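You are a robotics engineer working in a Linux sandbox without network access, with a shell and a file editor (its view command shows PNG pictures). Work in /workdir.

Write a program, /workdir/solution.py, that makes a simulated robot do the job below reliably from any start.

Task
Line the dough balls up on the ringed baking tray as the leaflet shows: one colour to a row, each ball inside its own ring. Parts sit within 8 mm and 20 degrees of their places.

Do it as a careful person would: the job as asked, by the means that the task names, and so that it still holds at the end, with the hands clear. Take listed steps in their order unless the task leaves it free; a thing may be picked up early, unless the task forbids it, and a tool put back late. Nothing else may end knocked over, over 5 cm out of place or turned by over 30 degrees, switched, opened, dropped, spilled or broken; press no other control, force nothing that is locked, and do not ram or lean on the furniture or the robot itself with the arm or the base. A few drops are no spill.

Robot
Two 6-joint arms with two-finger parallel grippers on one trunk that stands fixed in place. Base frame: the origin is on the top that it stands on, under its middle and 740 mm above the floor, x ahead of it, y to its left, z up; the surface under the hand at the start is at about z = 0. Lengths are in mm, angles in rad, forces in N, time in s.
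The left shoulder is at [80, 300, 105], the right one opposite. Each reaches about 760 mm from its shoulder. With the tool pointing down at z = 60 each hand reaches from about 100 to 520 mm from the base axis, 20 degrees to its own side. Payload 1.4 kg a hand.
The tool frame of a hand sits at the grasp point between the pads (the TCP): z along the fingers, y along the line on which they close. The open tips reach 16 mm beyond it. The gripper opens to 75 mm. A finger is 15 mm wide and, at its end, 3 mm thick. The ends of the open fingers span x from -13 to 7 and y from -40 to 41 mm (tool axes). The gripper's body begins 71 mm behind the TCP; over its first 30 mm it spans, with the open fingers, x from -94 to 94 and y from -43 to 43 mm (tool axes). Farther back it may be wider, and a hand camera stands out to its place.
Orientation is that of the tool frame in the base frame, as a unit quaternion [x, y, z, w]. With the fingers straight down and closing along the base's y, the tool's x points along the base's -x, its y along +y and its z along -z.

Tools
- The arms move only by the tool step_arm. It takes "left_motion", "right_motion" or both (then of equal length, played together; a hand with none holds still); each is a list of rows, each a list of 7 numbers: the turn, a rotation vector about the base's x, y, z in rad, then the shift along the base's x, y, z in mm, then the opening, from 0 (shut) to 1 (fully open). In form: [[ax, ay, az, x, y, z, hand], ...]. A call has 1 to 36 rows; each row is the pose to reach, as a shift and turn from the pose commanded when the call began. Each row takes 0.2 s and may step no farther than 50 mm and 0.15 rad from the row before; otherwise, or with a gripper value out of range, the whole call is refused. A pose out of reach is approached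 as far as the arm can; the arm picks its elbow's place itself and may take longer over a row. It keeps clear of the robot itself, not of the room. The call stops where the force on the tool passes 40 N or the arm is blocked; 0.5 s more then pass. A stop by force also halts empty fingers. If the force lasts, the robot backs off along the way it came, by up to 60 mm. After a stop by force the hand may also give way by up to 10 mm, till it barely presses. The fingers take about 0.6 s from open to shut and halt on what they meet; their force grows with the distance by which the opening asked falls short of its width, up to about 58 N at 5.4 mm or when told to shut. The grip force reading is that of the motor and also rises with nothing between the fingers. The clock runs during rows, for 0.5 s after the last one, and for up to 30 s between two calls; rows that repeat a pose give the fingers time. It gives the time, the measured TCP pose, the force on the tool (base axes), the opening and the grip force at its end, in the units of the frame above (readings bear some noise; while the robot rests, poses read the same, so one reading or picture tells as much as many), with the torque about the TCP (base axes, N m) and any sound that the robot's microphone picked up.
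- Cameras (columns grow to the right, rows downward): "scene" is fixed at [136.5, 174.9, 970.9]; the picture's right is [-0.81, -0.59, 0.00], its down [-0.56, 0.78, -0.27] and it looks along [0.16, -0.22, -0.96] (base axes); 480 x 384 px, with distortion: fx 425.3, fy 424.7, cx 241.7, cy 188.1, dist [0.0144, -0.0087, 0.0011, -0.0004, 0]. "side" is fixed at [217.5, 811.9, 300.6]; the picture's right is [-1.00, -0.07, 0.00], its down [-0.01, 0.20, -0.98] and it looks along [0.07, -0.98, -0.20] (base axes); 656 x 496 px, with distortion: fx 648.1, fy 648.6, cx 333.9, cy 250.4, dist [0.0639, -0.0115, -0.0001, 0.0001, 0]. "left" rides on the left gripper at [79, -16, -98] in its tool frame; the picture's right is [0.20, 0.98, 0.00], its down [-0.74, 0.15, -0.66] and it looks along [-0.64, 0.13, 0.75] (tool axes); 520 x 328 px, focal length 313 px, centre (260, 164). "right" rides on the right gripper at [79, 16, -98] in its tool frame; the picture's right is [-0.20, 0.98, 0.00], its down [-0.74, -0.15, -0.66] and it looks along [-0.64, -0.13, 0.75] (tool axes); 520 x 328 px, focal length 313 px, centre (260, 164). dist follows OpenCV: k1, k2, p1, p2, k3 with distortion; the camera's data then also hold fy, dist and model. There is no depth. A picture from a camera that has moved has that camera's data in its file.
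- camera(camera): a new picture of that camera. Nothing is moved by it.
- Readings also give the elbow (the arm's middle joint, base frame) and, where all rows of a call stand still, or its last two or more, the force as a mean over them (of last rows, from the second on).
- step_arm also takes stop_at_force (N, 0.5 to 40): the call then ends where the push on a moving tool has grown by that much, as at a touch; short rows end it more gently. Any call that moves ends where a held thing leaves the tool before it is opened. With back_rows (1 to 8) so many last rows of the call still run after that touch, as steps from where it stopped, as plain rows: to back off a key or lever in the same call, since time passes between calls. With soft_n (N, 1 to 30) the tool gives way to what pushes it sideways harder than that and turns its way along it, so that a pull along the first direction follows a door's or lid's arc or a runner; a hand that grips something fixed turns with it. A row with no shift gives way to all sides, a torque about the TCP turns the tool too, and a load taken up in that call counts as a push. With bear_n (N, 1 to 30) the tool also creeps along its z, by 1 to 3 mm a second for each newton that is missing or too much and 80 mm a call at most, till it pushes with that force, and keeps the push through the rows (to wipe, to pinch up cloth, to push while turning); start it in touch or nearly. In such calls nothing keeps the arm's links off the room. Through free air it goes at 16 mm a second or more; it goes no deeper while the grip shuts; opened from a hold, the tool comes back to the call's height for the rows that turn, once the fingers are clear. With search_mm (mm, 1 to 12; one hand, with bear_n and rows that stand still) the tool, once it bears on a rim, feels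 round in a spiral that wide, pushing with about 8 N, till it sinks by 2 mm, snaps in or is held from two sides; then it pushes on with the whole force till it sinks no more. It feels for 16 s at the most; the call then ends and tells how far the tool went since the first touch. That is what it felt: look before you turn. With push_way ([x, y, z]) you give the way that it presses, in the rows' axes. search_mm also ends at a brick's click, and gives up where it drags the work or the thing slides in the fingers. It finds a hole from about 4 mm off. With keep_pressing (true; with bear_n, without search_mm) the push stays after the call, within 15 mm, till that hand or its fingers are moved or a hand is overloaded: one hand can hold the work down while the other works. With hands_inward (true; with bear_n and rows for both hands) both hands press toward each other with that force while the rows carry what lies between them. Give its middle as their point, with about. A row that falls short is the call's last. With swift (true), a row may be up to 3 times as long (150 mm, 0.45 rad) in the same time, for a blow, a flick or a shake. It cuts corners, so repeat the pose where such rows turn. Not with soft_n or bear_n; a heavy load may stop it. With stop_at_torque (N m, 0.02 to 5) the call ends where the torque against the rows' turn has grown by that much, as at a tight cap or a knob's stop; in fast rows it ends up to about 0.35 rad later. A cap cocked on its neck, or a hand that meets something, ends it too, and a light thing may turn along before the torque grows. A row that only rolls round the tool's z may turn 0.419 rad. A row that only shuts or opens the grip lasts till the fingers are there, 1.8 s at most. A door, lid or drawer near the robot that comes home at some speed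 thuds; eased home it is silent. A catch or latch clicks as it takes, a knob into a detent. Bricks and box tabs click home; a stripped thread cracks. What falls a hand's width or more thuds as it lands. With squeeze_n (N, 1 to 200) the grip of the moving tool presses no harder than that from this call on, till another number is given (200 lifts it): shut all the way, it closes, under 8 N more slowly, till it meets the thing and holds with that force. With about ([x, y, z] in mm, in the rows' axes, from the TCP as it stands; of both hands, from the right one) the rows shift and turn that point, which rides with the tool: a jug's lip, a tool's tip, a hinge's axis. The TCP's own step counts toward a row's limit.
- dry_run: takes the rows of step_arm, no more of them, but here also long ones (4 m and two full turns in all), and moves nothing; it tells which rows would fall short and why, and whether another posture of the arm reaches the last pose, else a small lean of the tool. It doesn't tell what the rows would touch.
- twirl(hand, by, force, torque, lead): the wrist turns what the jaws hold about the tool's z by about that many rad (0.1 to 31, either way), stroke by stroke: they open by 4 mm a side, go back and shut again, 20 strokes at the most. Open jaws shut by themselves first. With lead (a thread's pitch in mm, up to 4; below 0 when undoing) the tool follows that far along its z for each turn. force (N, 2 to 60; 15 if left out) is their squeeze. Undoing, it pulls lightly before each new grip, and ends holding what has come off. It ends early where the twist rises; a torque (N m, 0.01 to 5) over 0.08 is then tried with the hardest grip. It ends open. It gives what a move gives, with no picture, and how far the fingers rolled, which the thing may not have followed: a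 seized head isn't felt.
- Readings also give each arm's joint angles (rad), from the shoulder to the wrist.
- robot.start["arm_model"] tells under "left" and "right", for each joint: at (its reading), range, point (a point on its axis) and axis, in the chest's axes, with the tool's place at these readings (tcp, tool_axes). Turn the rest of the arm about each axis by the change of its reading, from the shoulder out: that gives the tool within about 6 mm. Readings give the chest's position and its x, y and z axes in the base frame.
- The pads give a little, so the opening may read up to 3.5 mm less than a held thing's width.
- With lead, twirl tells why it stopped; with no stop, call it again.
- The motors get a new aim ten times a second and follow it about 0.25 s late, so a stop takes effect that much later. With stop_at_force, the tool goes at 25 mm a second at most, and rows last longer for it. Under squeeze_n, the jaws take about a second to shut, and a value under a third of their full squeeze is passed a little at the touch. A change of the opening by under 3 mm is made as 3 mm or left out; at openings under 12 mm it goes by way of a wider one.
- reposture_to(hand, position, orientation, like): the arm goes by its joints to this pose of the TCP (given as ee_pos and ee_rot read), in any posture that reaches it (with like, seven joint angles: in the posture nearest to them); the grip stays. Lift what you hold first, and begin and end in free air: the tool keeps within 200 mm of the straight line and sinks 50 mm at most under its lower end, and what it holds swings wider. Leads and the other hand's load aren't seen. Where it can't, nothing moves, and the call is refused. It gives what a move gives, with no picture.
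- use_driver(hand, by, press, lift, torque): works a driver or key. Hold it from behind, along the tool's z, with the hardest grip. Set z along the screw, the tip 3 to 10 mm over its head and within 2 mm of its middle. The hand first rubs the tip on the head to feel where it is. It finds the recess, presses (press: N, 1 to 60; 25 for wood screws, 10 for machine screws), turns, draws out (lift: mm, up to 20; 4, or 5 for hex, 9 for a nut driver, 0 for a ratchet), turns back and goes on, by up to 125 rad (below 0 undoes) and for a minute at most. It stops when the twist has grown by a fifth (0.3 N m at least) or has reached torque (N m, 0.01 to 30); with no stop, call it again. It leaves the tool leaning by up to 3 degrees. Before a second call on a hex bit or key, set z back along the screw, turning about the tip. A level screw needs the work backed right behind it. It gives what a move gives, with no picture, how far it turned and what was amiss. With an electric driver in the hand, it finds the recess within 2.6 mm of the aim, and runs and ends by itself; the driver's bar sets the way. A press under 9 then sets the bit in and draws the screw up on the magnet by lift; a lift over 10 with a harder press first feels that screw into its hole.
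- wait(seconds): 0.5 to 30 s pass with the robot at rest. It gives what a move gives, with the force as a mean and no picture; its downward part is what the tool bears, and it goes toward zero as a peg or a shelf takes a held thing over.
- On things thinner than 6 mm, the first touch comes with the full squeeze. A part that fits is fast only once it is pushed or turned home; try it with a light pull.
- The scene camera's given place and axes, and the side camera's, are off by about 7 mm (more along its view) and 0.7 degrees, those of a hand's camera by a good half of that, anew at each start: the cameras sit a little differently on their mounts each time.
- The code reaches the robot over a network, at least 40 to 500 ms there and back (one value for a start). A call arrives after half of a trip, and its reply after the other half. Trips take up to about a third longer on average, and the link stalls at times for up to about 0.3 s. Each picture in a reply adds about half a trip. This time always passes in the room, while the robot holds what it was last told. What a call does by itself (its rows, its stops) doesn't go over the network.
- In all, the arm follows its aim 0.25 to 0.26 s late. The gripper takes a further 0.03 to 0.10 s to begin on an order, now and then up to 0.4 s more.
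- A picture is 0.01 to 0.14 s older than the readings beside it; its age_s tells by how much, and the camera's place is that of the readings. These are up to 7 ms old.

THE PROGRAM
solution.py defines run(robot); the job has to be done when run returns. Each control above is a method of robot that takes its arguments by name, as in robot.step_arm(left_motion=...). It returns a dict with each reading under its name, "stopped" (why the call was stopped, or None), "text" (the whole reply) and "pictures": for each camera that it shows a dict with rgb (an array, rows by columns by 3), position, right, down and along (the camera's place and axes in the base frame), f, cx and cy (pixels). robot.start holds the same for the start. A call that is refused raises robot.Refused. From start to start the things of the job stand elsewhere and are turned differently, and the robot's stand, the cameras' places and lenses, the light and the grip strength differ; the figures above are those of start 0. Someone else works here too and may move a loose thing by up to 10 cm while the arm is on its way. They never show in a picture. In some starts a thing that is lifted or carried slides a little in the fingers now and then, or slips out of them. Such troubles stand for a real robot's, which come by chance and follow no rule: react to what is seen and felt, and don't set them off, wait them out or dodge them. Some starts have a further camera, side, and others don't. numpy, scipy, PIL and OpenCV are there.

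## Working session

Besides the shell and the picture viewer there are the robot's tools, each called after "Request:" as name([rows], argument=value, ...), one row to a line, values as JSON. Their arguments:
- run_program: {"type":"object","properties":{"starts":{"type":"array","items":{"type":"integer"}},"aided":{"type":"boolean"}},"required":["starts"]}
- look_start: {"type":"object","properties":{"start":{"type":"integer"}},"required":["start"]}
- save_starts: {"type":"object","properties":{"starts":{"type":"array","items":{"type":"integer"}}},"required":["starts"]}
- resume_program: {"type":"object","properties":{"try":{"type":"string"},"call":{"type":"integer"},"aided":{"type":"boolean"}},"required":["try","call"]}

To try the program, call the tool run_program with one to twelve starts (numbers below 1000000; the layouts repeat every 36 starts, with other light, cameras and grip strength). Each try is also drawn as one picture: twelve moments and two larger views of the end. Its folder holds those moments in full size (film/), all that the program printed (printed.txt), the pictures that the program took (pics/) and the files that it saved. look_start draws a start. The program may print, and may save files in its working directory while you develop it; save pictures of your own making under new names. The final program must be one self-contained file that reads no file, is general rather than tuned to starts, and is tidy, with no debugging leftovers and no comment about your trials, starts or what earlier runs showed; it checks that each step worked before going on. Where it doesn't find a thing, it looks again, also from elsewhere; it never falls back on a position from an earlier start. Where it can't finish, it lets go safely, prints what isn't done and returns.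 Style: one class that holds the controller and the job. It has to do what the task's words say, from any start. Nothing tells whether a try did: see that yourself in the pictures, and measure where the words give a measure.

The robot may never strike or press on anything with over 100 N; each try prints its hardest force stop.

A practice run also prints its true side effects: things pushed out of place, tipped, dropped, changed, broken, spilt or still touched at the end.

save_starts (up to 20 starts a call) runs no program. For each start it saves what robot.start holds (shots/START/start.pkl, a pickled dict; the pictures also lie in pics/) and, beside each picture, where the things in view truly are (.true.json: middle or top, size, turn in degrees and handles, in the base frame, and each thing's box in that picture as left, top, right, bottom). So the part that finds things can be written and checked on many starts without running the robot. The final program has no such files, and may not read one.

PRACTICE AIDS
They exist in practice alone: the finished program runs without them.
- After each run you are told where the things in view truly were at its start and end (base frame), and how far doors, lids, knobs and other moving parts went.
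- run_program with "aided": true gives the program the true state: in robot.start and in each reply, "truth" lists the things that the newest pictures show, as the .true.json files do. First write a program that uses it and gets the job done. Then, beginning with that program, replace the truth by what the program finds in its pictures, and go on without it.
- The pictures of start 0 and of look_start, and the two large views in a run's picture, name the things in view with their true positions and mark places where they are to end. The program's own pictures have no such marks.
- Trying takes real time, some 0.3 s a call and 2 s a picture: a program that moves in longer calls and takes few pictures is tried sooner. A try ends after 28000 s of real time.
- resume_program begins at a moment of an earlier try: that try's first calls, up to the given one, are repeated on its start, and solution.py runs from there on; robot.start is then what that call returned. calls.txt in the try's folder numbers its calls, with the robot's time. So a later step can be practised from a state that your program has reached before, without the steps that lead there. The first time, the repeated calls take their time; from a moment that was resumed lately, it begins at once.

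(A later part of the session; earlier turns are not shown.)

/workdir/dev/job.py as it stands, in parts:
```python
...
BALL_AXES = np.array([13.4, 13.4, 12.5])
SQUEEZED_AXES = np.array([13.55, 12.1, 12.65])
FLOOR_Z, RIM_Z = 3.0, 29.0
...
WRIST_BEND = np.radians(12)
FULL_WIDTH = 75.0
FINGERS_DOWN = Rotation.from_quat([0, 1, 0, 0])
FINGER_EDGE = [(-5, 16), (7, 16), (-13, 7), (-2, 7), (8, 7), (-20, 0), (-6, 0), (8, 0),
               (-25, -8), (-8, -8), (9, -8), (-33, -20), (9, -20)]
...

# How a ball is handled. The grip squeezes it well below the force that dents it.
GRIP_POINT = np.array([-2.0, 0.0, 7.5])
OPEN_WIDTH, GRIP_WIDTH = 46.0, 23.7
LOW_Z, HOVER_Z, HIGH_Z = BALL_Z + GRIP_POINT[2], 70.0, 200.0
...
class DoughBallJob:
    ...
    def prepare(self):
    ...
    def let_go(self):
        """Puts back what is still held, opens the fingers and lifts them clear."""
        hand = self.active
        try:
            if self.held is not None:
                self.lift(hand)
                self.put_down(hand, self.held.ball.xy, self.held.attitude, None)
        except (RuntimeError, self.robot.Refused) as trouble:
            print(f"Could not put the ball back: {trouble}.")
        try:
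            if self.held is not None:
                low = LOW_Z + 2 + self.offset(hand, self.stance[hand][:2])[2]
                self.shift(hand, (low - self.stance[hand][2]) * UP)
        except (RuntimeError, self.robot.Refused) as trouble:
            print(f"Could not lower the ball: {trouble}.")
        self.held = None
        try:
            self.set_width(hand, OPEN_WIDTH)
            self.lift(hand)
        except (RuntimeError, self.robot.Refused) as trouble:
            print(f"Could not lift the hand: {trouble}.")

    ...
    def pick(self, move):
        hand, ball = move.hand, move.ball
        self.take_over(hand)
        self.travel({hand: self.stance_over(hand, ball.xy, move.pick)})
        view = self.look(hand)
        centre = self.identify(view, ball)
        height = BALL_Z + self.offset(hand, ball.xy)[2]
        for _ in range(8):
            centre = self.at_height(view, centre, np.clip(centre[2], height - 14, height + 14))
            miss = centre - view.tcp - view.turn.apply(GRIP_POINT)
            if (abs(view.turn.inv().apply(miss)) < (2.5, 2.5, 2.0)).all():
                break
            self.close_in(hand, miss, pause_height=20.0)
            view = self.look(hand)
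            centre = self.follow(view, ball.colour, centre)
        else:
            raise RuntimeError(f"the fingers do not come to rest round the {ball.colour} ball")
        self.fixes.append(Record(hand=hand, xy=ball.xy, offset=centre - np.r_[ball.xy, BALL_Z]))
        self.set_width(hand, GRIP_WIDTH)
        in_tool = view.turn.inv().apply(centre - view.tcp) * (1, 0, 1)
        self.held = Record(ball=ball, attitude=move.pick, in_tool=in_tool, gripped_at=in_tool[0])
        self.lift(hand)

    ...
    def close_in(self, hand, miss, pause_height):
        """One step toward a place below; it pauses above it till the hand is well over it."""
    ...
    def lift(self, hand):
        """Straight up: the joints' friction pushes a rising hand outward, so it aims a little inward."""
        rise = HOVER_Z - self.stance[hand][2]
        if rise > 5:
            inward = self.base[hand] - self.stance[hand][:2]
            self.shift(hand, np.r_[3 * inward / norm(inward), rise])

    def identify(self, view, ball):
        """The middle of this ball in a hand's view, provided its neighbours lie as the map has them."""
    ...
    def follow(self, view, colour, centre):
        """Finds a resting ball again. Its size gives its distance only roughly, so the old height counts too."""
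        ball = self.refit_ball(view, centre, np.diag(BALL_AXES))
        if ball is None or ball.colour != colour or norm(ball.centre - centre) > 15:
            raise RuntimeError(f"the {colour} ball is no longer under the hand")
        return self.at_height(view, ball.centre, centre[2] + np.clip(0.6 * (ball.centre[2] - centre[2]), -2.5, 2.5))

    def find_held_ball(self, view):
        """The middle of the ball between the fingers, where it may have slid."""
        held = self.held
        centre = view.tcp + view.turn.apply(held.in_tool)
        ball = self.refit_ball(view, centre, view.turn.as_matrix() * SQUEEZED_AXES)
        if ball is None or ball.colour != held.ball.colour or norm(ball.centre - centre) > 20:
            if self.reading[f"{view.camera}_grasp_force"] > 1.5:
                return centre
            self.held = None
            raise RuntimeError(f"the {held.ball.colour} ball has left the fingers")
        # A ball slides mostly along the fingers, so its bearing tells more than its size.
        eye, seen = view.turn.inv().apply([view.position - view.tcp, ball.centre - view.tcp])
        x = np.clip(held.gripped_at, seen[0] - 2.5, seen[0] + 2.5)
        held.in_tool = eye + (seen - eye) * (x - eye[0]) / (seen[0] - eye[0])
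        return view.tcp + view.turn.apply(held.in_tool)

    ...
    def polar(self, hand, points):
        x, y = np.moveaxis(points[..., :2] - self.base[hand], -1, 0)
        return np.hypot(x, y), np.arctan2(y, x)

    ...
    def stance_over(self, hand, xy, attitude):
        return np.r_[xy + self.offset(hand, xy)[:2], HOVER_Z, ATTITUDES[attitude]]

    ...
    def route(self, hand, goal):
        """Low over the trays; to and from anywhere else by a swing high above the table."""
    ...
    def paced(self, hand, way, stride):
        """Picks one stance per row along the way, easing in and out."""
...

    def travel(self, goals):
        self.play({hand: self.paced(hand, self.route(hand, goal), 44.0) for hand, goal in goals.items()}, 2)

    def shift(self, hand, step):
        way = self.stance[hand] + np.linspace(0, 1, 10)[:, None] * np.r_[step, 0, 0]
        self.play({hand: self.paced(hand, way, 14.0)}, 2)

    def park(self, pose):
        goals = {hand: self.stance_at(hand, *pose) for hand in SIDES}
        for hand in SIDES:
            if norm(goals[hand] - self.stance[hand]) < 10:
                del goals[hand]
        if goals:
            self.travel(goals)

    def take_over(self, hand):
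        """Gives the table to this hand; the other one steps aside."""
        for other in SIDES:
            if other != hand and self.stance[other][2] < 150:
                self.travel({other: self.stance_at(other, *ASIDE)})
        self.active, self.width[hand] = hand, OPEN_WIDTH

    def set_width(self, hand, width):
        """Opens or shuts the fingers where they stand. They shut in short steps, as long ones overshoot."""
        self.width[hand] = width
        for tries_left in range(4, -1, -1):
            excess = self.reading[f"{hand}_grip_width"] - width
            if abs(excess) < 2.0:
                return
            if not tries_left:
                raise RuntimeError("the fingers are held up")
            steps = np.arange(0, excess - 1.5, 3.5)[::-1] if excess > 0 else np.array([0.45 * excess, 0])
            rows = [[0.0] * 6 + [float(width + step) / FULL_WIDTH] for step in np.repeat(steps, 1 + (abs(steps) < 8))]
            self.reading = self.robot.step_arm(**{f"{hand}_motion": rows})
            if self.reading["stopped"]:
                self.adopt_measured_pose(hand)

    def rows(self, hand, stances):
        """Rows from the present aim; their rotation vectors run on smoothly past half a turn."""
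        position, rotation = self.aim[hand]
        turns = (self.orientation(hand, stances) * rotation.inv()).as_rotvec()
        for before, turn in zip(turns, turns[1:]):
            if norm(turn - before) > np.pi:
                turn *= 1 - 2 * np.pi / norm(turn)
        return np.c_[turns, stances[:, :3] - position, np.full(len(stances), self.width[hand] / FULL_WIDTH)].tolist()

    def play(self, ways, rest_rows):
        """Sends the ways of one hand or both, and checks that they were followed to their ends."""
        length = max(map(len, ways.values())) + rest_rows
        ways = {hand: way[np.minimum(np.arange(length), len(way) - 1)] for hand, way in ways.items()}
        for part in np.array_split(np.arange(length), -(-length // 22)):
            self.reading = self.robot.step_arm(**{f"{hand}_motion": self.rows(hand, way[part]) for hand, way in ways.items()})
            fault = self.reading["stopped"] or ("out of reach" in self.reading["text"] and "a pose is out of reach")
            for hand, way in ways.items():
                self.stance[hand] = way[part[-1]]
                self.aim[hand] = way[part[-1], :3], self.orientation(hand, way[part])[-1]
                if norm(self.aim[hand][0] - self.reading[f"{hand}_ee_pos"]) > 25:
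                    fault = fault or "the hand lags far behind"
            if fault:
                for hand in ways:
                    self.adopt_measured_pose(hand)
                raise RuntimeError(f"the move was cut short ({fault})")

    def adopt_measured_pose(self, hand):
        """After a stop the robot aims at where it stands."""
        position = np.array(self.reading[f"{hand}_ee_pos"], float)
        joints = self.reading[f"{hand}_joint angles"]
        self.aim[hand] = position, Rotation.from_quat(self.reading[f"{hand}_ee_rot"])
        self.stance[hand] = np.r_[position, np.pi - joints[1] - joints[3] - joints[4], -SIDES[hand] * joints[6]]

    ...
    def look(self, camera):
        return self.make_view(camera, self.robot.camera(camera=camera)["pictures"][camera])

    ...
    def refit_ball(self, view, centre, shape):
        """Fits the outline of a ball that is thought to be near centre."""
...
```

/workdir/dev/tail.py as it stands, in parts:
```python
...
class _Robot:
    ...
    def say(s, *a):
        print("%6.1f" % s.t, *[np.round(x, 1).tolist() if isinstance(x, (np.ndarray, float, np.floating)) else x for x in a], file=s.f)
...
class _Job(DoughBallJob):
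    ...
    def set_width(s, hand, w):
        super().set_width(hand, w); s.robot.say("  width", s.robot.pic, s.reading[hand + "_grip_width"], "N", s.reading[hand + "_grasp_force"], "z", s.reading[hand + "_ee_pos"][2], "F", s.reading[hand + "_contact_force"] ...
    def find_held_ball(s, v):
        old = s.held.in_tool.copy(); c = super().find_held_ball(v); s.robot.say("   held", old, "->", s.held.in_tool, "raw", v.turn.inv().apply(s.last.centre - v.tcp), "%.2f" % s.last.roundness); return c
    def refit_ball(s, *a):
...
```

View /workdir/dev/m0.png

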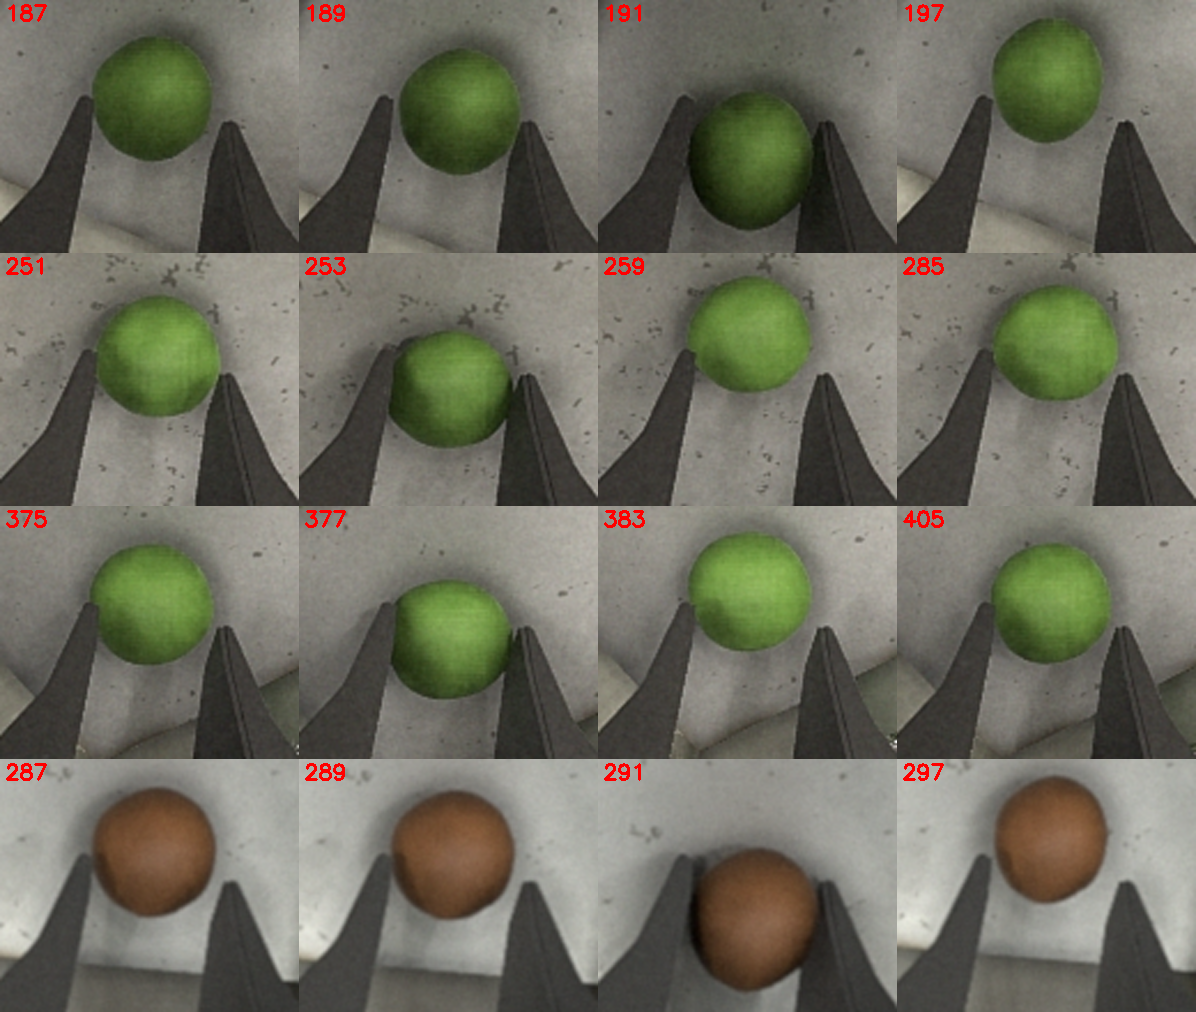

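```bash
cd /workdir; cat > dev/tail2.py <<'E'

def run(robot):
    r=_Robot(robot); J=_Job(r)
    try: experiment(r,J)
    finally: _pickle.dump((r.start, r.log), open("log.pkl", "wb"))
def experiment(r,J):
    J.prepare()
    h=J.active
    def W(): return J.reading[h+'_grip_width']
    def fmt(): return '%.1f/%.1f%s'%(W(),J.reading[h+'_grasp_force'],'!' if J.reading['stopped'] else '')
    def go(ws,dz=0.,**k):
        J.width[h]=ws[-1]
        J.reading=r.step_arm(**{h+'_motion':[[0.]*5+[dz,w/75] for w in ws]},**k)
        if J.reading['stopped']: J.adopt_measured_pose(h)
        return fmt()
    f=open('cycles.txt','w',buffering=1)
    balls=iter(sorted(J.balls,key=lambda b:abs(J.polar(h,b.xy)[0]-280)))
    for pre,d in ((28.7,1.8),(28.2,1.8),(28.7,1.8),(27.7,1.8)):
      try:
        ball=next(balls); J.width[h]=46; J.lift(h)
        J.travel({h:J.stance_over(h,ball.xy,26)}); v=J.look(h); c=J.identify(v,ball)
        for _ in range(3):
            J.close_in(h,c-v.tcp-v.turn.apply(GRIP_POINT),20.); v=J.look(h); c=J.follow(v,ball.colour,c)
        r0,q0=norm(J.last.centre-v.position),J.last.roundness; A=[];B=[];F=[];S=0
        for rep in range(40):
            s1=go([pre,pre]); A.append(W()); s2=go([W()-d]*2); B.append(W()); F.append(J.reading[h+'_grasp_force']); S+='!' in s1+s2
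            s3=go([36])
            print(pre,s1,s2,s3,file=f)
        go([46]); v=J.look(h); b=J.refit_ball(v,c,np.diag(BALL_AXES))
        pc=lambda x:np.percentile(x,[0,10,50,90,100]).round(1)
        print(pre,ball.colour[0],'pre',pc(A),'w',pc(B),'F',pc(F),'last',np.mean(F[-8:]).round(1),'stops',S,'size %.0f %.2f>%.2f'%(norm(b.centre-v.position)-r0,q0,b.roundness))
      except RuntimeError as ex: print(pre,ex)
    J.width[h]=46; J.lift(h)
E
cat dev/job.py dev/tail.py dev/tail2.py > solution.py
```

```text
(no output)
```

Request:
run_program(starts=[12,15])

```text
start 12: the program ran to its end; ended at 550 s after 532 calls; force stops 0; side effects: none; picture: runs/019_start12/film.png
truly, at the start (base frame, mm): ringed baking tray middle [274.0, 542.0, 14.0], turned -113.0 degrees; chilled dough ball middle [180.0, 192.0, 16.0], turned -6.0 degrees; chilled dough ball middle [294.0, 259.0, 16.0], turned 91.0 degrees; chilled dough ball middle [242.0, 132.0, 16.0], turned 138.0 degrees; chilled dough ball middle [300.0, 137.0, 16.0], turned -130.0 degrees; chilled dough ball middle [235.0, 195.0, 16.0], turned -84.0 degrees; chilled dough ball middle [367.0, 80.0, 16.0], turned 4.0 degrees; chilled dough ball middle [298.0, 199.0, 16.0], turned -153.0 degrees; chilled dough ball middle [307.0, 77.0, 16.0], turned -103.0 degrees; chilled dough ball middle [229.0, 256.0, 16.0], turned -166.0 degrees; chilled dough ball middle [187.0, 67.0, 16.0], turned -104.0 degrees; chilled dough ball middle [185.0, 126.0, 16.0], turned -82.0 degrees; chilled dough ball middle [248.0, 70.0, 16.0], turned -62.0 degrees; chilled dough ball middle [355.0, 204.0, 16.0], turned -12.0 degrees; chilled dough ball middle [174.0, 252.0, 16.0], turned -178.0 degrees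; chilled dough ball middle [350.0, 267.0, 16.0], turned -38.0 degrees
truly, at the end (base frame, mm): ringed baking tray middle [274.0, 542.0, 14.0], turned -113.0 degrees; chilled dough ball middle [180.0, 192.0, 16.0], turned -6.0 degrees; chilled dough ball middle [294.0, 259.0, 16.0], turned 91.0 degrees; chilled dough ball middle [242.0, 132.0, 16.0], turned 138.0 degrees; chilled dough ball middle [300.0, 137.0, 16.0], turned -130.0 degrees; chilled dough ball middle [235.0, 195.0, 16.0], turned -84.0 degrees; chilled dough ball middle [368.0, 81.0, 16.0], turned 4.0 degrees; chilled dough ball middle [298.0, 199.0, 16.0], turned -153.0 degrees; chilled dough ball middle [307.0, 77.0, 16.0], turned -103.0 degrees; chilled dough ball middle [229.0, 256.0, 16.0], turned -166.0 degrees; chilled dough ball middle [187.0, 67.0, 16.0], turned -104.0 degrees; chilled dough ball middle [185.0, 126.0, 16.0], turned -82.0 degrees; chilled dough ball middle [248.0, 70.0, 16.0], turned -62.0 degrees; chilled dough ball middle [355.0, 204.0, 16.0], turned -12.0 degrees; chilled dough ball middle [174.0, 252.0, 16.0], turned -178.0 degrees; chilled dough ball middle [350.0, 266.0, 16.0], turned -38.0 degrees
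28.7 b pre [29.1 29.1 29.1 29.1 29.1] w [29.1 29.1 29.1 29.1 29.1] F [0.  0.  0.  0.1 0.2] last 0.1 stops 0 size -0 0.94>0.92
28.2 b pre [27.9 28.2 28.2 28.2 28.2] w [25.2 28.2 28.2 28.2 28.2] F [0.  0.  0.1 0.1 0.5] last 0.1 stops 0 size -2 0.88>0.95
28.7 y pre [28.2 28.5 28.5 28.5 29.1] w [25.5 28.5 28.5 28.5 28.5] F [0.  0.  0.1 0.2 0.6] last 0.1 stops 0 size -2 0.97>0.97
27.7 b pre [27.3 27.6 27.6 27.6 27.6] w [24.6 27.6 27.6 27.6 27.6] F [0.  0.  0.1 0.1 1. ] last 0.0 stops 0 size -2 0.88>0.92

start 15: the program ran to its end; ended at 756 s after 532 calls; force stops 0; side effects: none; picture: runs/019_start15/film.png
truly, at the start (base frame, mm): ringed baking tray middle [243.0, 524.0, 14.0], turned 168.0 degrees; chilled dough ball middle [232.0, 224.0, 16.0], turned -13.0 degrees; chilled dough ball middle [354.0, 276.0, 16.0], turned 84.0 degrees; chilled dough ball middle [286.0, 157.0, 16.0], turned 130.0 degrees; chilled dough ball middle [345.0, 155.0, 16.0], turned -137.0 degrees; chilled dough ball middle [287.0, 220.0, 16.0], turned -92.0 degrees; chilled dough ball middle [405.0, 90.0, 16.0], turned -3.0 degrees; chilled dough ball middle [350.0, 216.0, 16.0], turned -160.0 degrees; chilled dough ball middle [344.0, 94.0, 16.0], turned -110.0 degrees; chilled dough ball middle [289.0, 282.0, 16.0], turned -173.0 degrees; chilled dough ball middle [224.0, 99.0, 16.0], turned -111.0 degrees; chilled dough ball middle [229.0, 158.0, 16.0], turned -89.0 degrees; chilled dough ball middle [285.0, 94.0, 16.0], turned -69.0 degrees; chilled dough ball middle [408.0, 214.0, 16.0], turned -19.0 degrees; chilled dough ball middle [234.0, 285.0, 16.0], turned 175.0 degrees; chilled dough ball middle [410.0, 277.0, 16.0], turned -45.0 degrees
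truly, at the end (base frame, mm): ringed baking tray middle [243.0, 524.0, 14.0], turned 168.0 degrees; chilled dough ball middle [232.0, 224.0, 16.0], turned -13.0 degrees; chilled dough ball middle [354.0, 277.0, 16.0], turned 84.0 degrees; chilled dough ball middle [287.0, 157.0, 16.0], turned 130.0 degrees; chilled dough ball middle [345.0, 155.0, 16.0], turned -137.0 degrees; chilled dough ball middle [288.0, 220.0, 16.0], turned -92.0 degrees; chilled dough ball middle [405.0, 90.0, 16.0], turned -3.0 degrees; chilled dough ball middle [350.0, 217.0, 16.0], turned -161.0 degrees; chilled dough ball middle [344.0, 94.0, 16.0], turned -110.0 degrees; chilled dough ball middle [289.0, 282.0, 16.0], turned -173.0 degrees; chilled dough ball middle [224.0, 99.0, 16.0], turned -111.0 degrees; chilled dough ball middle [229.0, 158.0, 16.0], turned -89.0 degrees; chilled dough ball middle [285.0, 94.0, 16.0], turned -70.0 degrees; chilled dough ball middle [408.0, 214.0, 16.0], turned -19.0 degrees; chilled dough ball middle [234.0, 285.0, 16.0], turned 175.0 degrees; chilled dough ball middle [410.0, 277.0, 16.0], turned -45.0 degrees
28.7 y pre [29.1 29.1 29.1 29.1 29.1] w [29.1 29.1 29.1 29.1 29.1] F [0.  0.  0.1 0.1 0.3] last 0.1 stops 0 size -1 1.00>1.00
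28.2 g pre [28.  28.3 28.3 28.3 28.3] w [25.2 28.3 28.3 28.3 28.3] F [0.  0.  0.1 0.1 0.8] last 0.1 stops 0 size -1 0.94>0.95
28.7 b pre [28.3 28.6 28.6 28.6 29.1] w [25.5 28.6 28.6 28.6 28.6] F [0.  0.  0.1 0.2 0.8] last 0.1 stops 0 size -1 1.00>0.98
27.7 y pre [27.4 28.3 28.3 28.3 28.3] w [24.9 28.3 28.3 28.3 28.3] F [0.  0.  0.1 0.1 1.2] last 0.1 stops 0 size -1 0.98>1.00
```

```bash
cd /workdir; sed -n '1,12p;41,50p' runs/019_start12/cycles.txt | paste - - -
```

```text
28.7 29.1/0.1 29.1/0.0 36.0/0.1	28.7 29.1/0.1 29.1/0.1 36.0/0.1	28.7 29.1/0.1 29.1/0.0 36.0/0.0
28.7 29.1/0.0 29.1/0.1 36.0/0.0	28.7 29.1/0.0 29.1/0.0 36.0/0.1	28.7 29.1/0.0 29.1/0.0 36.0/0.0
28.7 29.1/0.0 29.1/0.0 36.0/0.0	28.7 29.1/0.0 29.1/0.1 36.0/0.0	28.7 29.1/0.0 29.1/0.1 36.0/0.1
28.7 29.1/0.0 29.1/0.0 36.0/0.0	28.7 29.1/0.0 29.1/0.0 36.0/0.0	28.7 29.1/0.2 29.1/0.0 36.0/0.0
28.2 27.9/0.0 25.2/0.5 36.0/0.1	28.2 28.2/0.1 28.2/0.1 36.0/0.1	28.2 28.2/0.1 28.2/0.0 36.0/0.1
28.2 28.2/0.1 28.2/0.0 36.0/0.1	28.2 28.2/0.0 28.2/0.1 36.0/0.0	28.2 28.2/0.0 28.2/0.1 36.0/0.0
28.2 28.2/0.1 28.2/0.1 36.0/0.1	28.2 28.2/0.1 28.2/0.1 36.0/0.0	28.2 28.2/0.0 28.2/0.1 36.0/0.0
28.2 28.2/0.0 28.2/0.1 36.0/0.1		
```

```bash
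cd /workdir; python3 - <<'E'
s=open('dev/tail2.py').read()
s=s.replace("((28.7,1.8),(28.2,1.8),(28.7,1.8),(27.7,1.8))","((28.7,2.2),(28.2,2.2),(28.5,2.2),(27.7,2.2))")
s=s.replace("s1=go([pre,pre]); A.append(W()); s2=go([W()-d]*2)","s1=go([36+rep%3,pre,pre]); A.append(W()); s2=go([min(W(),pre)-d]*2)").replace("            s3=go([36])\n","            s3=''\n")
open('dev/tail2.py','w').write(s)
E
cat dev/job.py dev/tail.py dev/tail2.py > solution.py
```

```text
(no output)
```

Request:
run_program(starts=[12,15,8])

```text
start 12: the program ran to its end; ended at 465 s after 372 calls; force stops 0; side effects: none; picture: runs/020_start12/film.png
truly, at the start (base frame, mm): ringed baking tray middle [274.0, 542.0, 14.0], turned -113.0 degrees; chilled dough ball middle [180.0, 192.0, 16.0], turned -6.0 degrees; chilled dough ball middle [294.0, 259.0, 16.0], turned 91.0 degrees; chilled dough ball middle [242.0, 132.0, 16.0], turned 138.0 degrees; chilled dough ball middle [300.0, 137.0, 16.0], turned -130.0 degrees; chilled dough ball middle [235.0, 195.0, 16.0], turned -84.0 degrees; chilled dough ball middle [367.0, 80.0, 16.0], turned 4.0 degrees; chilled dough ball middle [298.0, 199.0, 16.0], turned -153.0 degrees; chilled dough ball middle [307.0, 77.0, 16.0], turned -103.0 degrees; chilled dough ball middle [229.0, 256.0, 16.0], turned -166.0 degrees; chilled dough ball middle [187.0, 67.0, 16.0], turned -104.0 degrees; chilled dough ball middle [185.0, 126.0, 16.0], turned -82.0 degrees; chilled dough ball middle [248.0, 70.0, 16.0], turned -62.0 degrees; chilled dough ball middle [355.0, 204.0, 16.0], turned -12.0 degrees; chilled dough ball middle [174.0, 252.0, 16.0], turned -178.0 degrees; chilled dough ball middle [350.0, 267.0, 16.0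], turned -38.0 degrees
truly, at the end (base frame, mm): ringed baking tray middle [274.0, 542.0, 14.0], turned -113.0 degrees; chilled dough ball middle [180.0, 192.0, 16.0], turned -6.0 degrees; chilled dough ball middle [294.0, 259.0, 16.0], turned 91.0 degrees; chilled dough ball middle [242.0, 132.0, 16.0], turned 137.0 degrees; chilled dough ball middle [300.0, 137.0, 16.0], turned -130.0 degrees; chilled dough ball middle [235.0, 195.0, 16.0], turned -84.0 degrees; chilled dough ball middle [367.0, 80.0, 16.0], turned 4.0 degrees; chilled dough ball middle [298.0, 199.0, 16.0], turned -153.0 degrees; chilled dough ball middle [306.0, 77.0, 16.0], turned -103.0 degrees; chilled dough ball middle [229.0, 256.0, 16.0], turned -166.0 degrees; chilled dough ball middle [187.0, 67.0, 16.0], turned -104.0 degrees; chilled dough ball middle [185.0, 126.0, 16.0], turned -82.0 degrees; chilled dough ball middle [248.0, 71.0, 16.0], turned -61.0 degrees; chilled dough ball middle [355.0, 202.0, 16.0], turned -13.0 degrees; chilled dough ball middle [174.0, 252.0, 16.0], turned -178.0 degrees; chilled dough ball middle [351.0, 266.0, 16.0], turned -40.0 degrees
28.7 b pre [28.2 28.5 28.8 29.1 29.1] w [25.5 25.5 25.8 26.1 26.4] F [0.  0.1 0.5 0.9 1.7] last 0.7 stops 0 size -1 0.89>0.91
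28.2 b pre [27.6 27.9 28.2 28.5 28.8] w [24.9 24.9 25.5 25.8 25.8] F [0.  0.3 0.7 1.  1.7] last 0.5 stops 0 size 1 0.98>0.94
28.5 y pre [27.9 27.9 28.5 28.8 29.1] w [25.2 25.2 25.6 25.8 26.1] F [0.2 0.3 0.6 1.1 1.3] last 0.8 stops 0 size -1 0.97>0.95
27.7 b pre [27.3 27.3 27.6 28.2 28.2] w [24.3 24.3 24.9 25.2 25.2] F [0.1 0.2 0.7 1.1 1.4] last 0.7 stops 0 size -1 0.92>0.95

start 15: the program ran to its end; ended at 604 s after 372 calls; force stops 0; side effects: none; picture: runs/020_start15/film.png
truly, at the start (base frame, mm): ringed baking tray middle [243.0, 524.0, 14.0], turned 168.0 degrees; chilled dough ball middle [232.0, 224.0, 16.0], turned -13.0 degrees; chilled dough ball middle [354.0, 276.0, 16.0], turned 84.0 degrees; chilled dough ball middle [286.0, 157.0, 16.0], turned 130.0 degrees; chilled dough ball middle [345.0, 155.0, 16.0], turned -137.0 degrees; chilled dough ball middle [287.0, 220.0, 16.0], turned -92.0 degrees; chilled dough ball middle [405.0, 90.0, 16.0], turned -3.0 degrees; chilled dough ball middle [350.0, 216.0, 16.0], turned -160.0 degrees; chilled dough ball middle [344.0, 94.0, 16.0], turned -110.0 degrees; chilled dough ball middle [289.0, 282.0, 16.0], turned -173.0 degrees; chilled dough ball middle [224.0, 99.0, 16.0], turned -111.0 degrees; chilled dough ball middle [229.0, 158.0, 16.0], turned -89.0 degrees; chilled dough ball middle [285.0, 94.0, 16.0], turned -69.0 degrees; chilled dough ball middle [408.0, 214.0, 16.0], turned -19.0 degrees; chilled dough ball middle [234.0, 285.0, 16.0], turned 175.0 degrees; chilled dough ball middle [410.0, 277.0, 16.0], turned -45.0 degrees
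truly, at the end (base frame, mm): ringed baking tray middle [243.0, 524.0, 14.0], turned 168.0 degrees; chilled dough ball middle [230.0, 223.0, 16.0], turned -14.0 degrees; chilled dough ball middle [352.0, 275.0, 16.0], turned 85.0 degrees; chilled dough ball middle [284.0, 156.0, 16.0], turned 130.0 degrees; chilled dough ball middle [343.0, 153.0, 16.0], turned -138.0 degrees; chilled dough ball middle [286.0, 219.0, 16.0], turned -92.0 degrees; chilled dough ball middle [402.0, 88.0, 16.0], turned -4.0 degrees; chilled dough ball middle [349.0, 214.0, 16.0], turned -162.0 degrees; chilled dough ball middle [342.0, 92.0, 16.0], turned -111.0 degrees; chilled dough ball middle [288.0, 280.0, 16.0], turned -173.0 degrees; chilled dough ball middle [221.0, 98.0, 16.0], turned -111.0 degrees; chilled dough ball middle [227.0, 157.0, 16.0], turned -89.0 degrees; chilled dough ball middle [284.0, 94.0, 16.0], turned -73.0 degrees; chilled dough ball middle [406.0, 212.0, 16.0], turned -19.0 degrees; chilled dough ball middle [232.0, 283.0, 16.0], turned 174.0 degrees; chilled dough ball middle [409.0, 275.0, 16.0], turned -46.0 degrees
28.7 y pre [28.3 28.3 28.8 29.1 29.1] w [25.5 25.5 25.8 26.3 26.3] F [0.  0.2 0.5 0.8 1. ] last 0.4 stops 0 size -1 0.98>1.00
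28.2 g pre [27.7 27.7 28.3 28.6 28.6] w [24.9 24.9 25.5 25.8 25.8] F [0.4 0.6 1.  1.5 1.8] last 1.0 stops 0 size -2 0.97>0.97
28.5 b pre [28.  28.  28.6 28.8 29.1] w [25.2 25.2 25.6 26.  26. ] F [0.  0.3 0.8 1.3 1.6] last 0.8 stops 0 size -1 0.97>0.98
27.7 y pre [27.2 27.4 27.7 28.  28.3] w [24.4 24.4 24.9 25.2 25.2] F [0.3 0.6 0.9 1.5 2. ] last 1.1 stops 1 size -1 0.98>1.00

start 8: the program ran to its end; ended at 534 s after 372 calls; force stops 0; side effects: none; picture: runs/020_start8/film.png
truly, at the start (base frame, mm): ringed baking tray middle [250.0, 66.0, 14.0], turned -12.0 degrees; chilled dough ball middle [222.0, -213.0, 16.0], turned -20.0 degrees; chilled dough ball middle [349.0, -175.0, 16.0], turned 76.0 degrees; chilled dough ball middle [267.0, -286.0, 16.0], turned 123.0 degrees; chilled dough ball middle [325.0, -295.0, 16.0], turned -144.0 degrees; chilled dough ball middle [276.0, -223.0, 16.0], turned -99.0 degrees; chilled dough ball middle [376.0, -367.0, 16.0], turned -10.0 degrees; chilled dough ball middle [338.0, -235.0, 16.0], turned -168.0 degrees; chilled dough ball middle [317.0, -355.0, 16.0], turned -118.0 degrees; chilled dough ball middle [286.0, -162.0, 16.0], turned 180.0 degrees; chilled dough ball middle [198.0, -335.0, 16.0], turned -118.0 degrees; chilled dough ball middle [211.0, -278.0, 16.0], turned -96.0 degrees; chilled dough ball middle [258.0, -348.0, 16.0], turned -76.0 degrees; chilled dough ball middle [395.0, -244.0, 16.0], turned -26.0 degrees; chilled dough ball middle [231.0, -153.0, 16.0], turned 168.0 degrees; chilled dough ball middle [405.0, -182.0, 16.0], turned -52.0 degrees
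truly, at the end (base frame, mm): ringed baking tray middle [250.0, 66.0, 14.0], turned -12.0 degrees; chilled dough ball middle [222.0, -213.0, 16.0], turned -20.0 degrees; chilled dough ball middle [351.0, -176.0, 16.0], turned 79.0 degrees; chilled dough ball middle [267.0, -285.0, 16.0], turned 123.0 degrees; chilled dough ball middle [325.0, -295.0, 16.0], turned -144.0 degrees; chilled dough ball middle [276.0, -223.0, 16.0], turned -99.0 degrees; chilled dough ball middle [379.0, -368.0, 16.0], turned -10.0 degrees; chilled dough ball middle [342.0, -235.0, 16.0], turned -166.0 degrees; chilled dough ball middle [318.0, -354.0, 16.0], turned -117.0 degrees; chilled dough ball middle [286.0, -162.0, 16.0], turned 180.0 degrees; chilled dough ball middle [198.0, -335.0, 16.0], turned -118.0 degrees; chilled dough ball middle [211.0, -277.0, 16.0], turned -96.0 degrees; chilled dough ball middle [258.0, -348.0, 16.0], turned -76.0 degrees; chilled dough ball middle [395.0, -244.0, 16.0], turned -26.0 degrees; chilled dough ball middle [231.0, -153.0, 16.0], turned 168.0 degrees; chilled dough ball middle [405.0, -182.0, 16.0], turned -52.0 degrees
28.7 g pre [28.1 28.5 28.9 29.3 29.3] w [25.5 25.5 25.8 26.2 26.2] F [0.  0.2 0.4 0.7 0.8] last 0.4 stops 0 size 1 0.95>0.97
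28.2 y pre [27.7 27.7 28.1 28.5 28.9] w [25.1 25.1 25.5 25.8 25.8] F [0.4 0.6 0.9 1.4 1.8] last 1.0 stops 1 size 1 0.97>0.94
28.5 g pre [28.1 28.1 28.5 28.9 28.9] w [25.1 25.1 25.8 25.8 26.2] F [0.1 0.3 0.8 1.2 1.3] last 0.9 stops 0 size -0 1.00>1.00
27.7 g pre [27.4 27.4 27.7 28.1 28.1] w [24.3 24.3 25.1 25.1 25.5] F [0.1 0.4 1.  1.2 1.5] last 0.8 stops 0 size 0 0.98>0.97
```

```bash
cd /workdir; sed -n '1,12p;41,52p' runs/020_start12/cycles.txt | paste - - - -
```

```text
28.7 29.1/0.1 26.1/0.0 	28.7 29.1/0.2 26.1/0.5 	28.7 29.1/0.0 26.1/0.3 	28.7 29.1/0.0 26.1/0.2 
28.7 28.2/0.0 25.5/0.6 	28.7 28.5/0.1 25.5/1.0 	28.7 28.5/0.0 25.5/0.3 	28.7 28.5/0.1 25.8/0.3 
28.7 28.8/0.1 25.8/0.1 	28.7 28.8/0.2 25.8/0.7 	28.7 28.8/0.1 26.1/0.2 	28.7 29.1/0.0 26.1/0.1 
28.2 27.9/0.0 24.9/1.7 	28.2 27.9/0.1 25.2/0.9 	28.2 28.2/0.0 25.2/0.4 	28.2 28.2/0.1 25.2/0.9 
28.2 28.2/0.1 25.5/0.8 	28.2 28.5/0.1 25.5/0.0 	28.2 28.5/0.1 25.5/0.7 	28.2 28.5/0.2 25.8/0.6 
28.2 27.6/0.1 24.9/0.8 	28.2 27.9/0.1 25.2/1.4 	28.2 27.9/0.2 24.9/0.9 	28.2 27.9/0.0 25.2/0.6 
```

```bash
cd /workdir; grep -B1 -A1 '!' runs/020*/cycles.txt; grep STOP runs/020*/trace.txt
```

```text
runs/020_start15/cycles.txt-27.7 28.0/0.1 25.2/0.3 
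runs/020_start15/cycles.txt:27.7 28.0/0.2 25.2/0.6! 
runs/020_start15/cycles.txt-27.7 27.4/0.1 24.6/1.4 
--
runs/020_start8/cycles.txt-28.2 28.1/0.1 25.1/1.3 
runs/020_start8/cycles.txt:28.2 27.7/0.0 25.1/1.1! 
runs/020_start8/cycles.txt-28.2 28.1/0.1 25.5/1.2 
runs/020_start15/trace.txt: 522.9 STOP 323 stopped in row 2 (left hand): the held thing left the tool; the commanded pose is now the measured one
runs/020_start8/trace.txt: 259.4 STOP 179 stopped in row 2 (right hand): the held thing left the tool; the commanded pose is now the measured one
```

```bash
cd /workdir; cp dev/job.py dev/job_v2.py; python3 - <<'E'
s=open('dev/job.py').read()
def rep(a,b):
    global s
    assert s.count(a)==1,(s.count(a),a)
    s=s.replace(a,b)
rep("SQUEEZED_AXES = np.array([13.55, 12.1, 12.65])","SQUEEZED_AXES = np.array([13.48, 12.75, 12.58])")
rep("FULL_WIDTH = 75.0\n","FULL_WIDTH = 75.0\nLEAST_STEP, LEAST_STEP_ASKED = 3.0, 2.2\n")
rep("""# How a ball is handled. The grip squeezes it well below the force that dents it.""","""# How a ball is handled. The grip squeezes it with about 1 N.""")
rep("OPEN_WIDTH, GRIP_WIDTH = 46.0, 23.7","OPEN_WIDTH, GRIP_WIDTH = 46.0, 25.5")
rep("""            self.set_width(hand, OPEN_WIDTH)
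            self.lift(hand)
        except""","""            self.release(hand)
            self.lift(hand)
        except""")
rep("height - 14, height + 14","height - 9, height + 9")
rep("        self.set_width(hand, GRIP_WIDTH)\n","        self.grip(hand)\n")
rep("""        self.set_width(hand, OPEN_WIDTH)
        self.held, ball.xy = None, goal""","""        self.release(hand)
        self.held, ball.xy = None, goal""")
rep("""_grasp_force"] > 1.5:""","""_grasp_force"] > 0.5:""")
a=s.index("    def travel(self, goals):"); b=s.index("    def park(self, pose):")
s=s[:a]+'''    def travel(self, goals):
        self.go(lambda: {hand: self.paced(hand, self.route(hand, goal), 44.0) for hand, goal in goals.items()})

    def shift(self, hand, step):
        goal = self.stance[hand] + np.r_[step, 0, 0]
        self.go(lambda: {hand: self.paced(hand, np.linspace(self.stance[hand], goal, 10), 14.0)})

    def go(self, plan_ways):
        """Follows the planned ways. A light grip can feel like a lost ball, so then it looks, and goes on."""
        for _ in range(4):
            fault = self.play(plan_ways())
            if not fault:
                return
            if "left the tool" not in fault:
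                break
            if self.held is not None:
                self.find_held_ball(self.look(self.active))
        raise RuntimeError(f"the move was cut short ({fault})")

'''+s[b:]
a=s.index("    def set_width(self, hand, width):"); b=s.index("    def rows(self, hand, stances):")
s=s[:a]+'''    def grip(self, hand):
        """Takes a ball without denting it.

        Fingers that meet a thing wider than the opening asked may snap at it. So they halt just short of the
        ball and take it with the gripper's least step, which goes farther than the step that is asked for.
        """
        near = asked = GRIP_WIDTH + LEAST_STEP
        for _ in range(6):
            error = self.set_width(hand, asked) - near
            if abs(error) < 0.52 and self.set_width(hand, min(near + error, asked) - LEAST_STEP_ASKED) < GRIP_WIDTH + 1:
                return
            asked = near - np.clip(error, -0.3, 0.3)
            self.set_width(hand, near + 8)
        raise RuntimeError("the fingers do not close on the ball")

    def release(self, hand):
        if not any(self.set_width(hand, OPEN_WIDTH) > OPEN_WIDTH - 3 for _ in range(3)):
            raise RuntimeError("the fingers do not open")

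    def set_width(self, hand, width):
        """Moves the fingers where they stand, and tells how wide they are then."""
        self.width[hand] = width
        self.reading = self.robot.step_arm(**{f"{hand}_motion": [[0.0] * 6 + [float(width) / FULL_WIDTH]] * 2})
        if self.reading["stopped"]:
            self.adopt_measured_pose(hand)
        return self.reading[f"{hand}_grip_width"]

'''+s[b:]
rep('''    def play(self, ways, rest_rows):
        """Sends the ways of one hand or both, and checks that they were followed to their ends."""
        length = max(map(len, ways.values())) + rest_rows''','''    def play(self, ways):
        """Sends the ways of one hand or both; tells what kept them from being followed to their ends."""
        length = max(map(len, ways.values())) + 2''')
rep('''                raise RuntimeError(f"the move was cut short ({fault})")

    def adopt''','''                return fault
        return None

    def adopt''')
open('dev/job.py','w').write(s)
t=open('dev/tail.py').read()
t=t.replace('super().set_width(hand, w); s.robot.say("  width", s.robot.pic, s.reading[hand + "_grip_width"], "N", s.reading[hand + "_grasp_force"], "z", s.reading[hand + "_ee_pos"][2], "F", s.reading[hand + "_contact_force"], "fix", s.fixes[-1].offset)',
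 'x = super().set_width(hand, w); s.robot.say("  width", s.robot.pic, w, x, "N", s.reading[hand + "_grasp_force"], "z", s.reading[hand + "_ee_pos"][2], "F", s.reading[hand + "_contact_force"], "fix", s.fixes[-1].offset); return x')
t=t.replace('"raw", v.turn.inv().apply(s.last.centre - v.tcp), "%.2f" % s.last.roundness)','*(("raw", v.turn.inv().apply(s.last.centre - v.tcp), "%.2f" % s.last.roundness) if s.last else ("NOFIT",)))')
t=t.replace("def run(robot):","""    def let_go(s):
        import sys; s.robot.say("TROUBLE", s.robot.n, sys.exc_info()[1]); super().let_go()
def run(robot):""")
open('dev/tail.py','w').write(t)
E
cat dev/job.py dev/tail.py > solution.py; python3 -m pyflakes dev/job.py 2>/dev/null; python3 -c "import ast;ast.parse(open('solution.py').read())"; nproc
```

```text
2
```

Request:
run_program(starts=[15,8,24])

```text
start 15: the program ran to its end; ended at 512 s after 314 calls; force stops 0; side effects: none; picture: runs/021_start15/film.png
truly, at the start (base frame, mm): ringed baking tray middle [243.0, 524.0, 14.0], turned 168.0 degrees; chilled dough ball middle [232.0, 224.0, 16.0], turned -13.0 degrees; chilled dough ball middle [354.0, 276.0, 16.0], turned 84.0 degrees; chilled dough ball middle [286.0, 157.0, 16.0], turned 130.0 degrees; chilled dough ball middle [345.0, 155.0, 16.0], turned -137.0 degrees; chilled dough ball middle [287.0, 220.0, 16.0], turned -92.0 degrees; chilled dough ball middle [405.0, 90.0, 16.0], turned -3.0 degrees; chilled dough ball middle [350.0, 216.0, 16.0], turned -160.0 degrees; chilled dough ball middle [344.0, 94.0, 16.0], turned -110.0 degrees; chilled dough ball middle [289.0, 282.0, 16.0], turned -173.0 degrees; chilled dough ball middle [224.0, 99.0, 16.0], turned -111.0 degrees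; chilled dough ball middle [229.0, 158.0, 16.0], turned -89.0 degrees; chilled dough ball middle [285.0, 94.0, 16.0], turned -69.0 degrees; chilled dough ball middle [408.0, 214.0, 16.0], turned -19.0 degrees; chilled dough ball middle [234.0, 285.0, 16.0], turned 175.0 degrees; chilled dough ball middle [410.0, 277.0, 16.0], turned -45.0 degrees
truly, at the end (base frame, mm): ringed baking tray middle [240.0, 528.0, 14.0], turned 167.0 degrees; chilled dough ball middle [254.0, 586.0, 16.0], turned 65.0 degrees; chilled dough ball middle [152.0, 609.0, 16.0], turned 123.0 degrees; chilled dough ball middle [305.0, 576.0, 16.0], turned -149.0 degrees; chilled dough ball middle [358.0, 564.0, 16.0], turned -107.0 degrees; chilled dough ball middle [203.0, 599.0, 16.0], turned -9.0 degrees; chilled dough ball middle [139.0, 551.0, 16.0], turned 99.0 degrees; chilled dough ball middle [190.0, 541.0, 16.0], turned -83.0 degrees; chilled dough ball middle [240.0, 528.0, 16.0], turned -22.0 degrees; chilled dough ball middle [292.0, 517.0, 16.0], turned -126.0 degrees; chilled dough ball middle [342.0, 505.0, 16.0], turned -43.0 degrees; chilled dough ball middle [176.0, 480.0, 16.0], turned 9.0 degrees; chilled dough ball middle [328.0, 446.0, 16.0], turned 2.0 degrees; chilled dough ball middle [227.0, 470.0, 16.0], turned 41.0 degrees; chilled dough ball middle [125.0, 494.0, 16.0], turned -107.0 degrees; chilled dough ball middle [278.0, 459.0, 16.0], turned -6.0 degrees
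Done: each ball lies in a ring of its colour's row.

start 8: the program ran to its end; ended at 750 s after 744 calls; force stops 0; side effects: none; picture: runs/021_start8/film.png
truly, at the start (base frame, mm): ringed baking tray middle [250.0, 66.0, 14.0], turned -12.0 degrees; chilled dough ball middle [222.0, -213.0, 16.0], turned -20.0 degrees; chilled dough ball middle [349.0, -175.0, 16.0], turned 76.0 degrees; chilled dough ball middle [267.0, -286.0, 16.0], turned 123.0 degrees; chilled dough ball middle [325.0, -295.0, 16.0], turned -144.0 degrees; chilled dough ball middle [276.0, -223.0, 16.0], turned -99.0 degrees; chilled dough ball middle [376.0, -367.0, 16.0], turned -10.0 degrees; chilled dough ball middle [338.0, -235.0, 16.0], turned -168.0 degrees; chilled dough ball middle [317.0, -355.0, 16.0], turned -118.0 degrees; chilled dough ball middle [286.0, -162.0, 16.0], turned 180.0 degrees; chilled dough ball middle [198.0, -335.0, 16.0], turned -118.0 degrees; chilled dough ball middle [211.0, -278.0, 16.0], turned -96.0 degrees; chilled dough ball middle [258.0, -348.0, 16.0], turned -76.0 degrees; chilled dough ball middle [395.0, -244.0, 16.0], turned -26.0 degrees; chilled dough ball middle [231.0, -153.0, 16.0], turned 168.0 degrees; chilled dough ball middle [405.0, -182.0, 16.0], turned -52.0 degrees
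truly, at the end (base frame, mm): ringed baking tray middle [249.0, 68.0, 14.0], turned -13.0 degrees; chilled dough ball middle [212.0, 137.0, 16.0], turned -70.0 degrees; chilled dough ball middle [363.0, 103.0, 16.0], turned 158.0 degrees; chilled dough ball middle [262.0, 127.0, 16.0], turned 91.0 degrees; chilled dough ball middle [313.0, 115.0, 16.0], turned 72.0 degrees; chilled dough ball middle [162.0, 149.0, 16.0], turned -132.0 degrees; chilled dough ball middle [147.0, 91.0, 16.0], turned 138.0 degrees; chilled dough ball middle [199.0, 80.0, 16.0], turned -111.0 degrees; chilled dough ball middle [248.0, 70.0, 16.0], turned 18.0 degrees; chilled dough ball middle [352.0, 46.0, 16.0], turned -125.0 degrees; chilled dough ball middle [299.0, 56.0, 16.0], turned 52.0 degrees; chilled dough ball middle [336.0, -14.0, 16.0], turned -70.0 degrees; chilled dough ball middle [135.0, 34.0, 16.0], turned -18.0 degrees; chilled dough ball middle [185.0, 20.0, 16.0], turned 33.0 degrees; chilled dough ball middle [236.0, 7.0, 16.0], turned -174.0 degrees; chilled dough ball middle [287.0, -1.0, 16.0], turned -19.0 degrees
Looking again: the rings are not where they were.
Done: each ball lies in a ring of its colour's row.

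start 24: the program ran to its end; ended at 1424 s after 1321 calls; force stops 0; side effects: none; picture: runs/021_start24/film.png
truly, at the start (base frame, mm): ringed baking tray middle [332.0, 179.0, 14.0], turned 158.0 degrees; chilled dough ball middle [280.0, -157.0, 16.0], turned -8.0 degrees; chilled dough ball middle [396.0, -93.0, 16.0], turned 89.0 degrees; chilled dough ball middle [340.0, -218.0, 16.0], turned 136.0 degrees; chilled dough ball middle [398.0, -215.0, 16.0], turned -132.0 degrees; chilled dough ball middle [335.0, -155.0, 16.0], turned -86.0 degrees; chilled dough ball middle [464.0, -274.0, 16.0], turned 2.0 degrees; chilled dough ball middle [398.0, -153.0, 16.0], turned -155.0 degrees; chilled dough ball middle [403.0, -276.0, 16.0], turned -105.0 degrees; chilled dough ball middle [331.0, -94.0, 16.0], turned -168.0 degrees; chilled dough ball middle [283.0, -282.0, 16.0], turned -105.0 degrees; chilled dough ball middle [283.0, -223.0, 16.0], turned -83.0 degrees; chilled dough ball middle [344.0, -281.0, 16.0], turned -64.0 degrees; chilled dough ball middle [456.0, -150.0, 16.0], turned -14.0 degrees; chilled dough ball middle [276.0, -97.0, 16.0], turned 180.0 degrees; chilled dough ball middle [452.0, -87.0, 16.0], turned -40.0 degrees
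truly, at the end (base frame, mm): ringed baking tray middle [327.0, 170.0, 14.0], turned 159.0 degrees; chilled dough ball middle [446.0, 187.0, 16.0], turned 100.0 degrees; chilled dough ball middle [299.0, 245.0, 16.0], turned -97.0 degrees; chilled dough ball middle [249.0, 263.0, 16.0], turned 33.0 degrees; chilled dough ball middle [397.0, 209.0, 16.0], turned -12.0 degrees; chilled dough ball middle [350.0, 229.0, 16.0], turned -119.0 degrees; chilled dough ball middle [229.0, 206.0, 16.0], turned -153.0 degrees; chilled dough ball middle [277.0, 189.0, 16.0], turned -66.0 degrees; chilled dough ball middle [424.0, 133.0, 16.0], turned 166.0 degrees; chilled dough ball middle [326.0, 170.0, 16.0], turned -138.0 degrees; chilled dough ball middle [374.0, 151.0, 16.0], turned -30.0 degrees; chilled dough ball middle [401.0, 78.0, 16.0], turned -83.0 degrees; chilled dough ball middle [354.0, 98.0, 16.0], turned 77.0 degrees; chilled dough ball middle [306.0, 113.0, 16.0], turned 39.0 degrees; chilled dough ball middle [208.0, 149.0, 16.0], turned -124.0 degrees; chilled dough ball middle [258.0, 132.0, 16.0], turned 50.0 degrees
Looking again: the yellow ball does not come to rest over its place.
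Looking again: the rings are not where they were.
Done: each ball lies in a ring of its colour's row.
```

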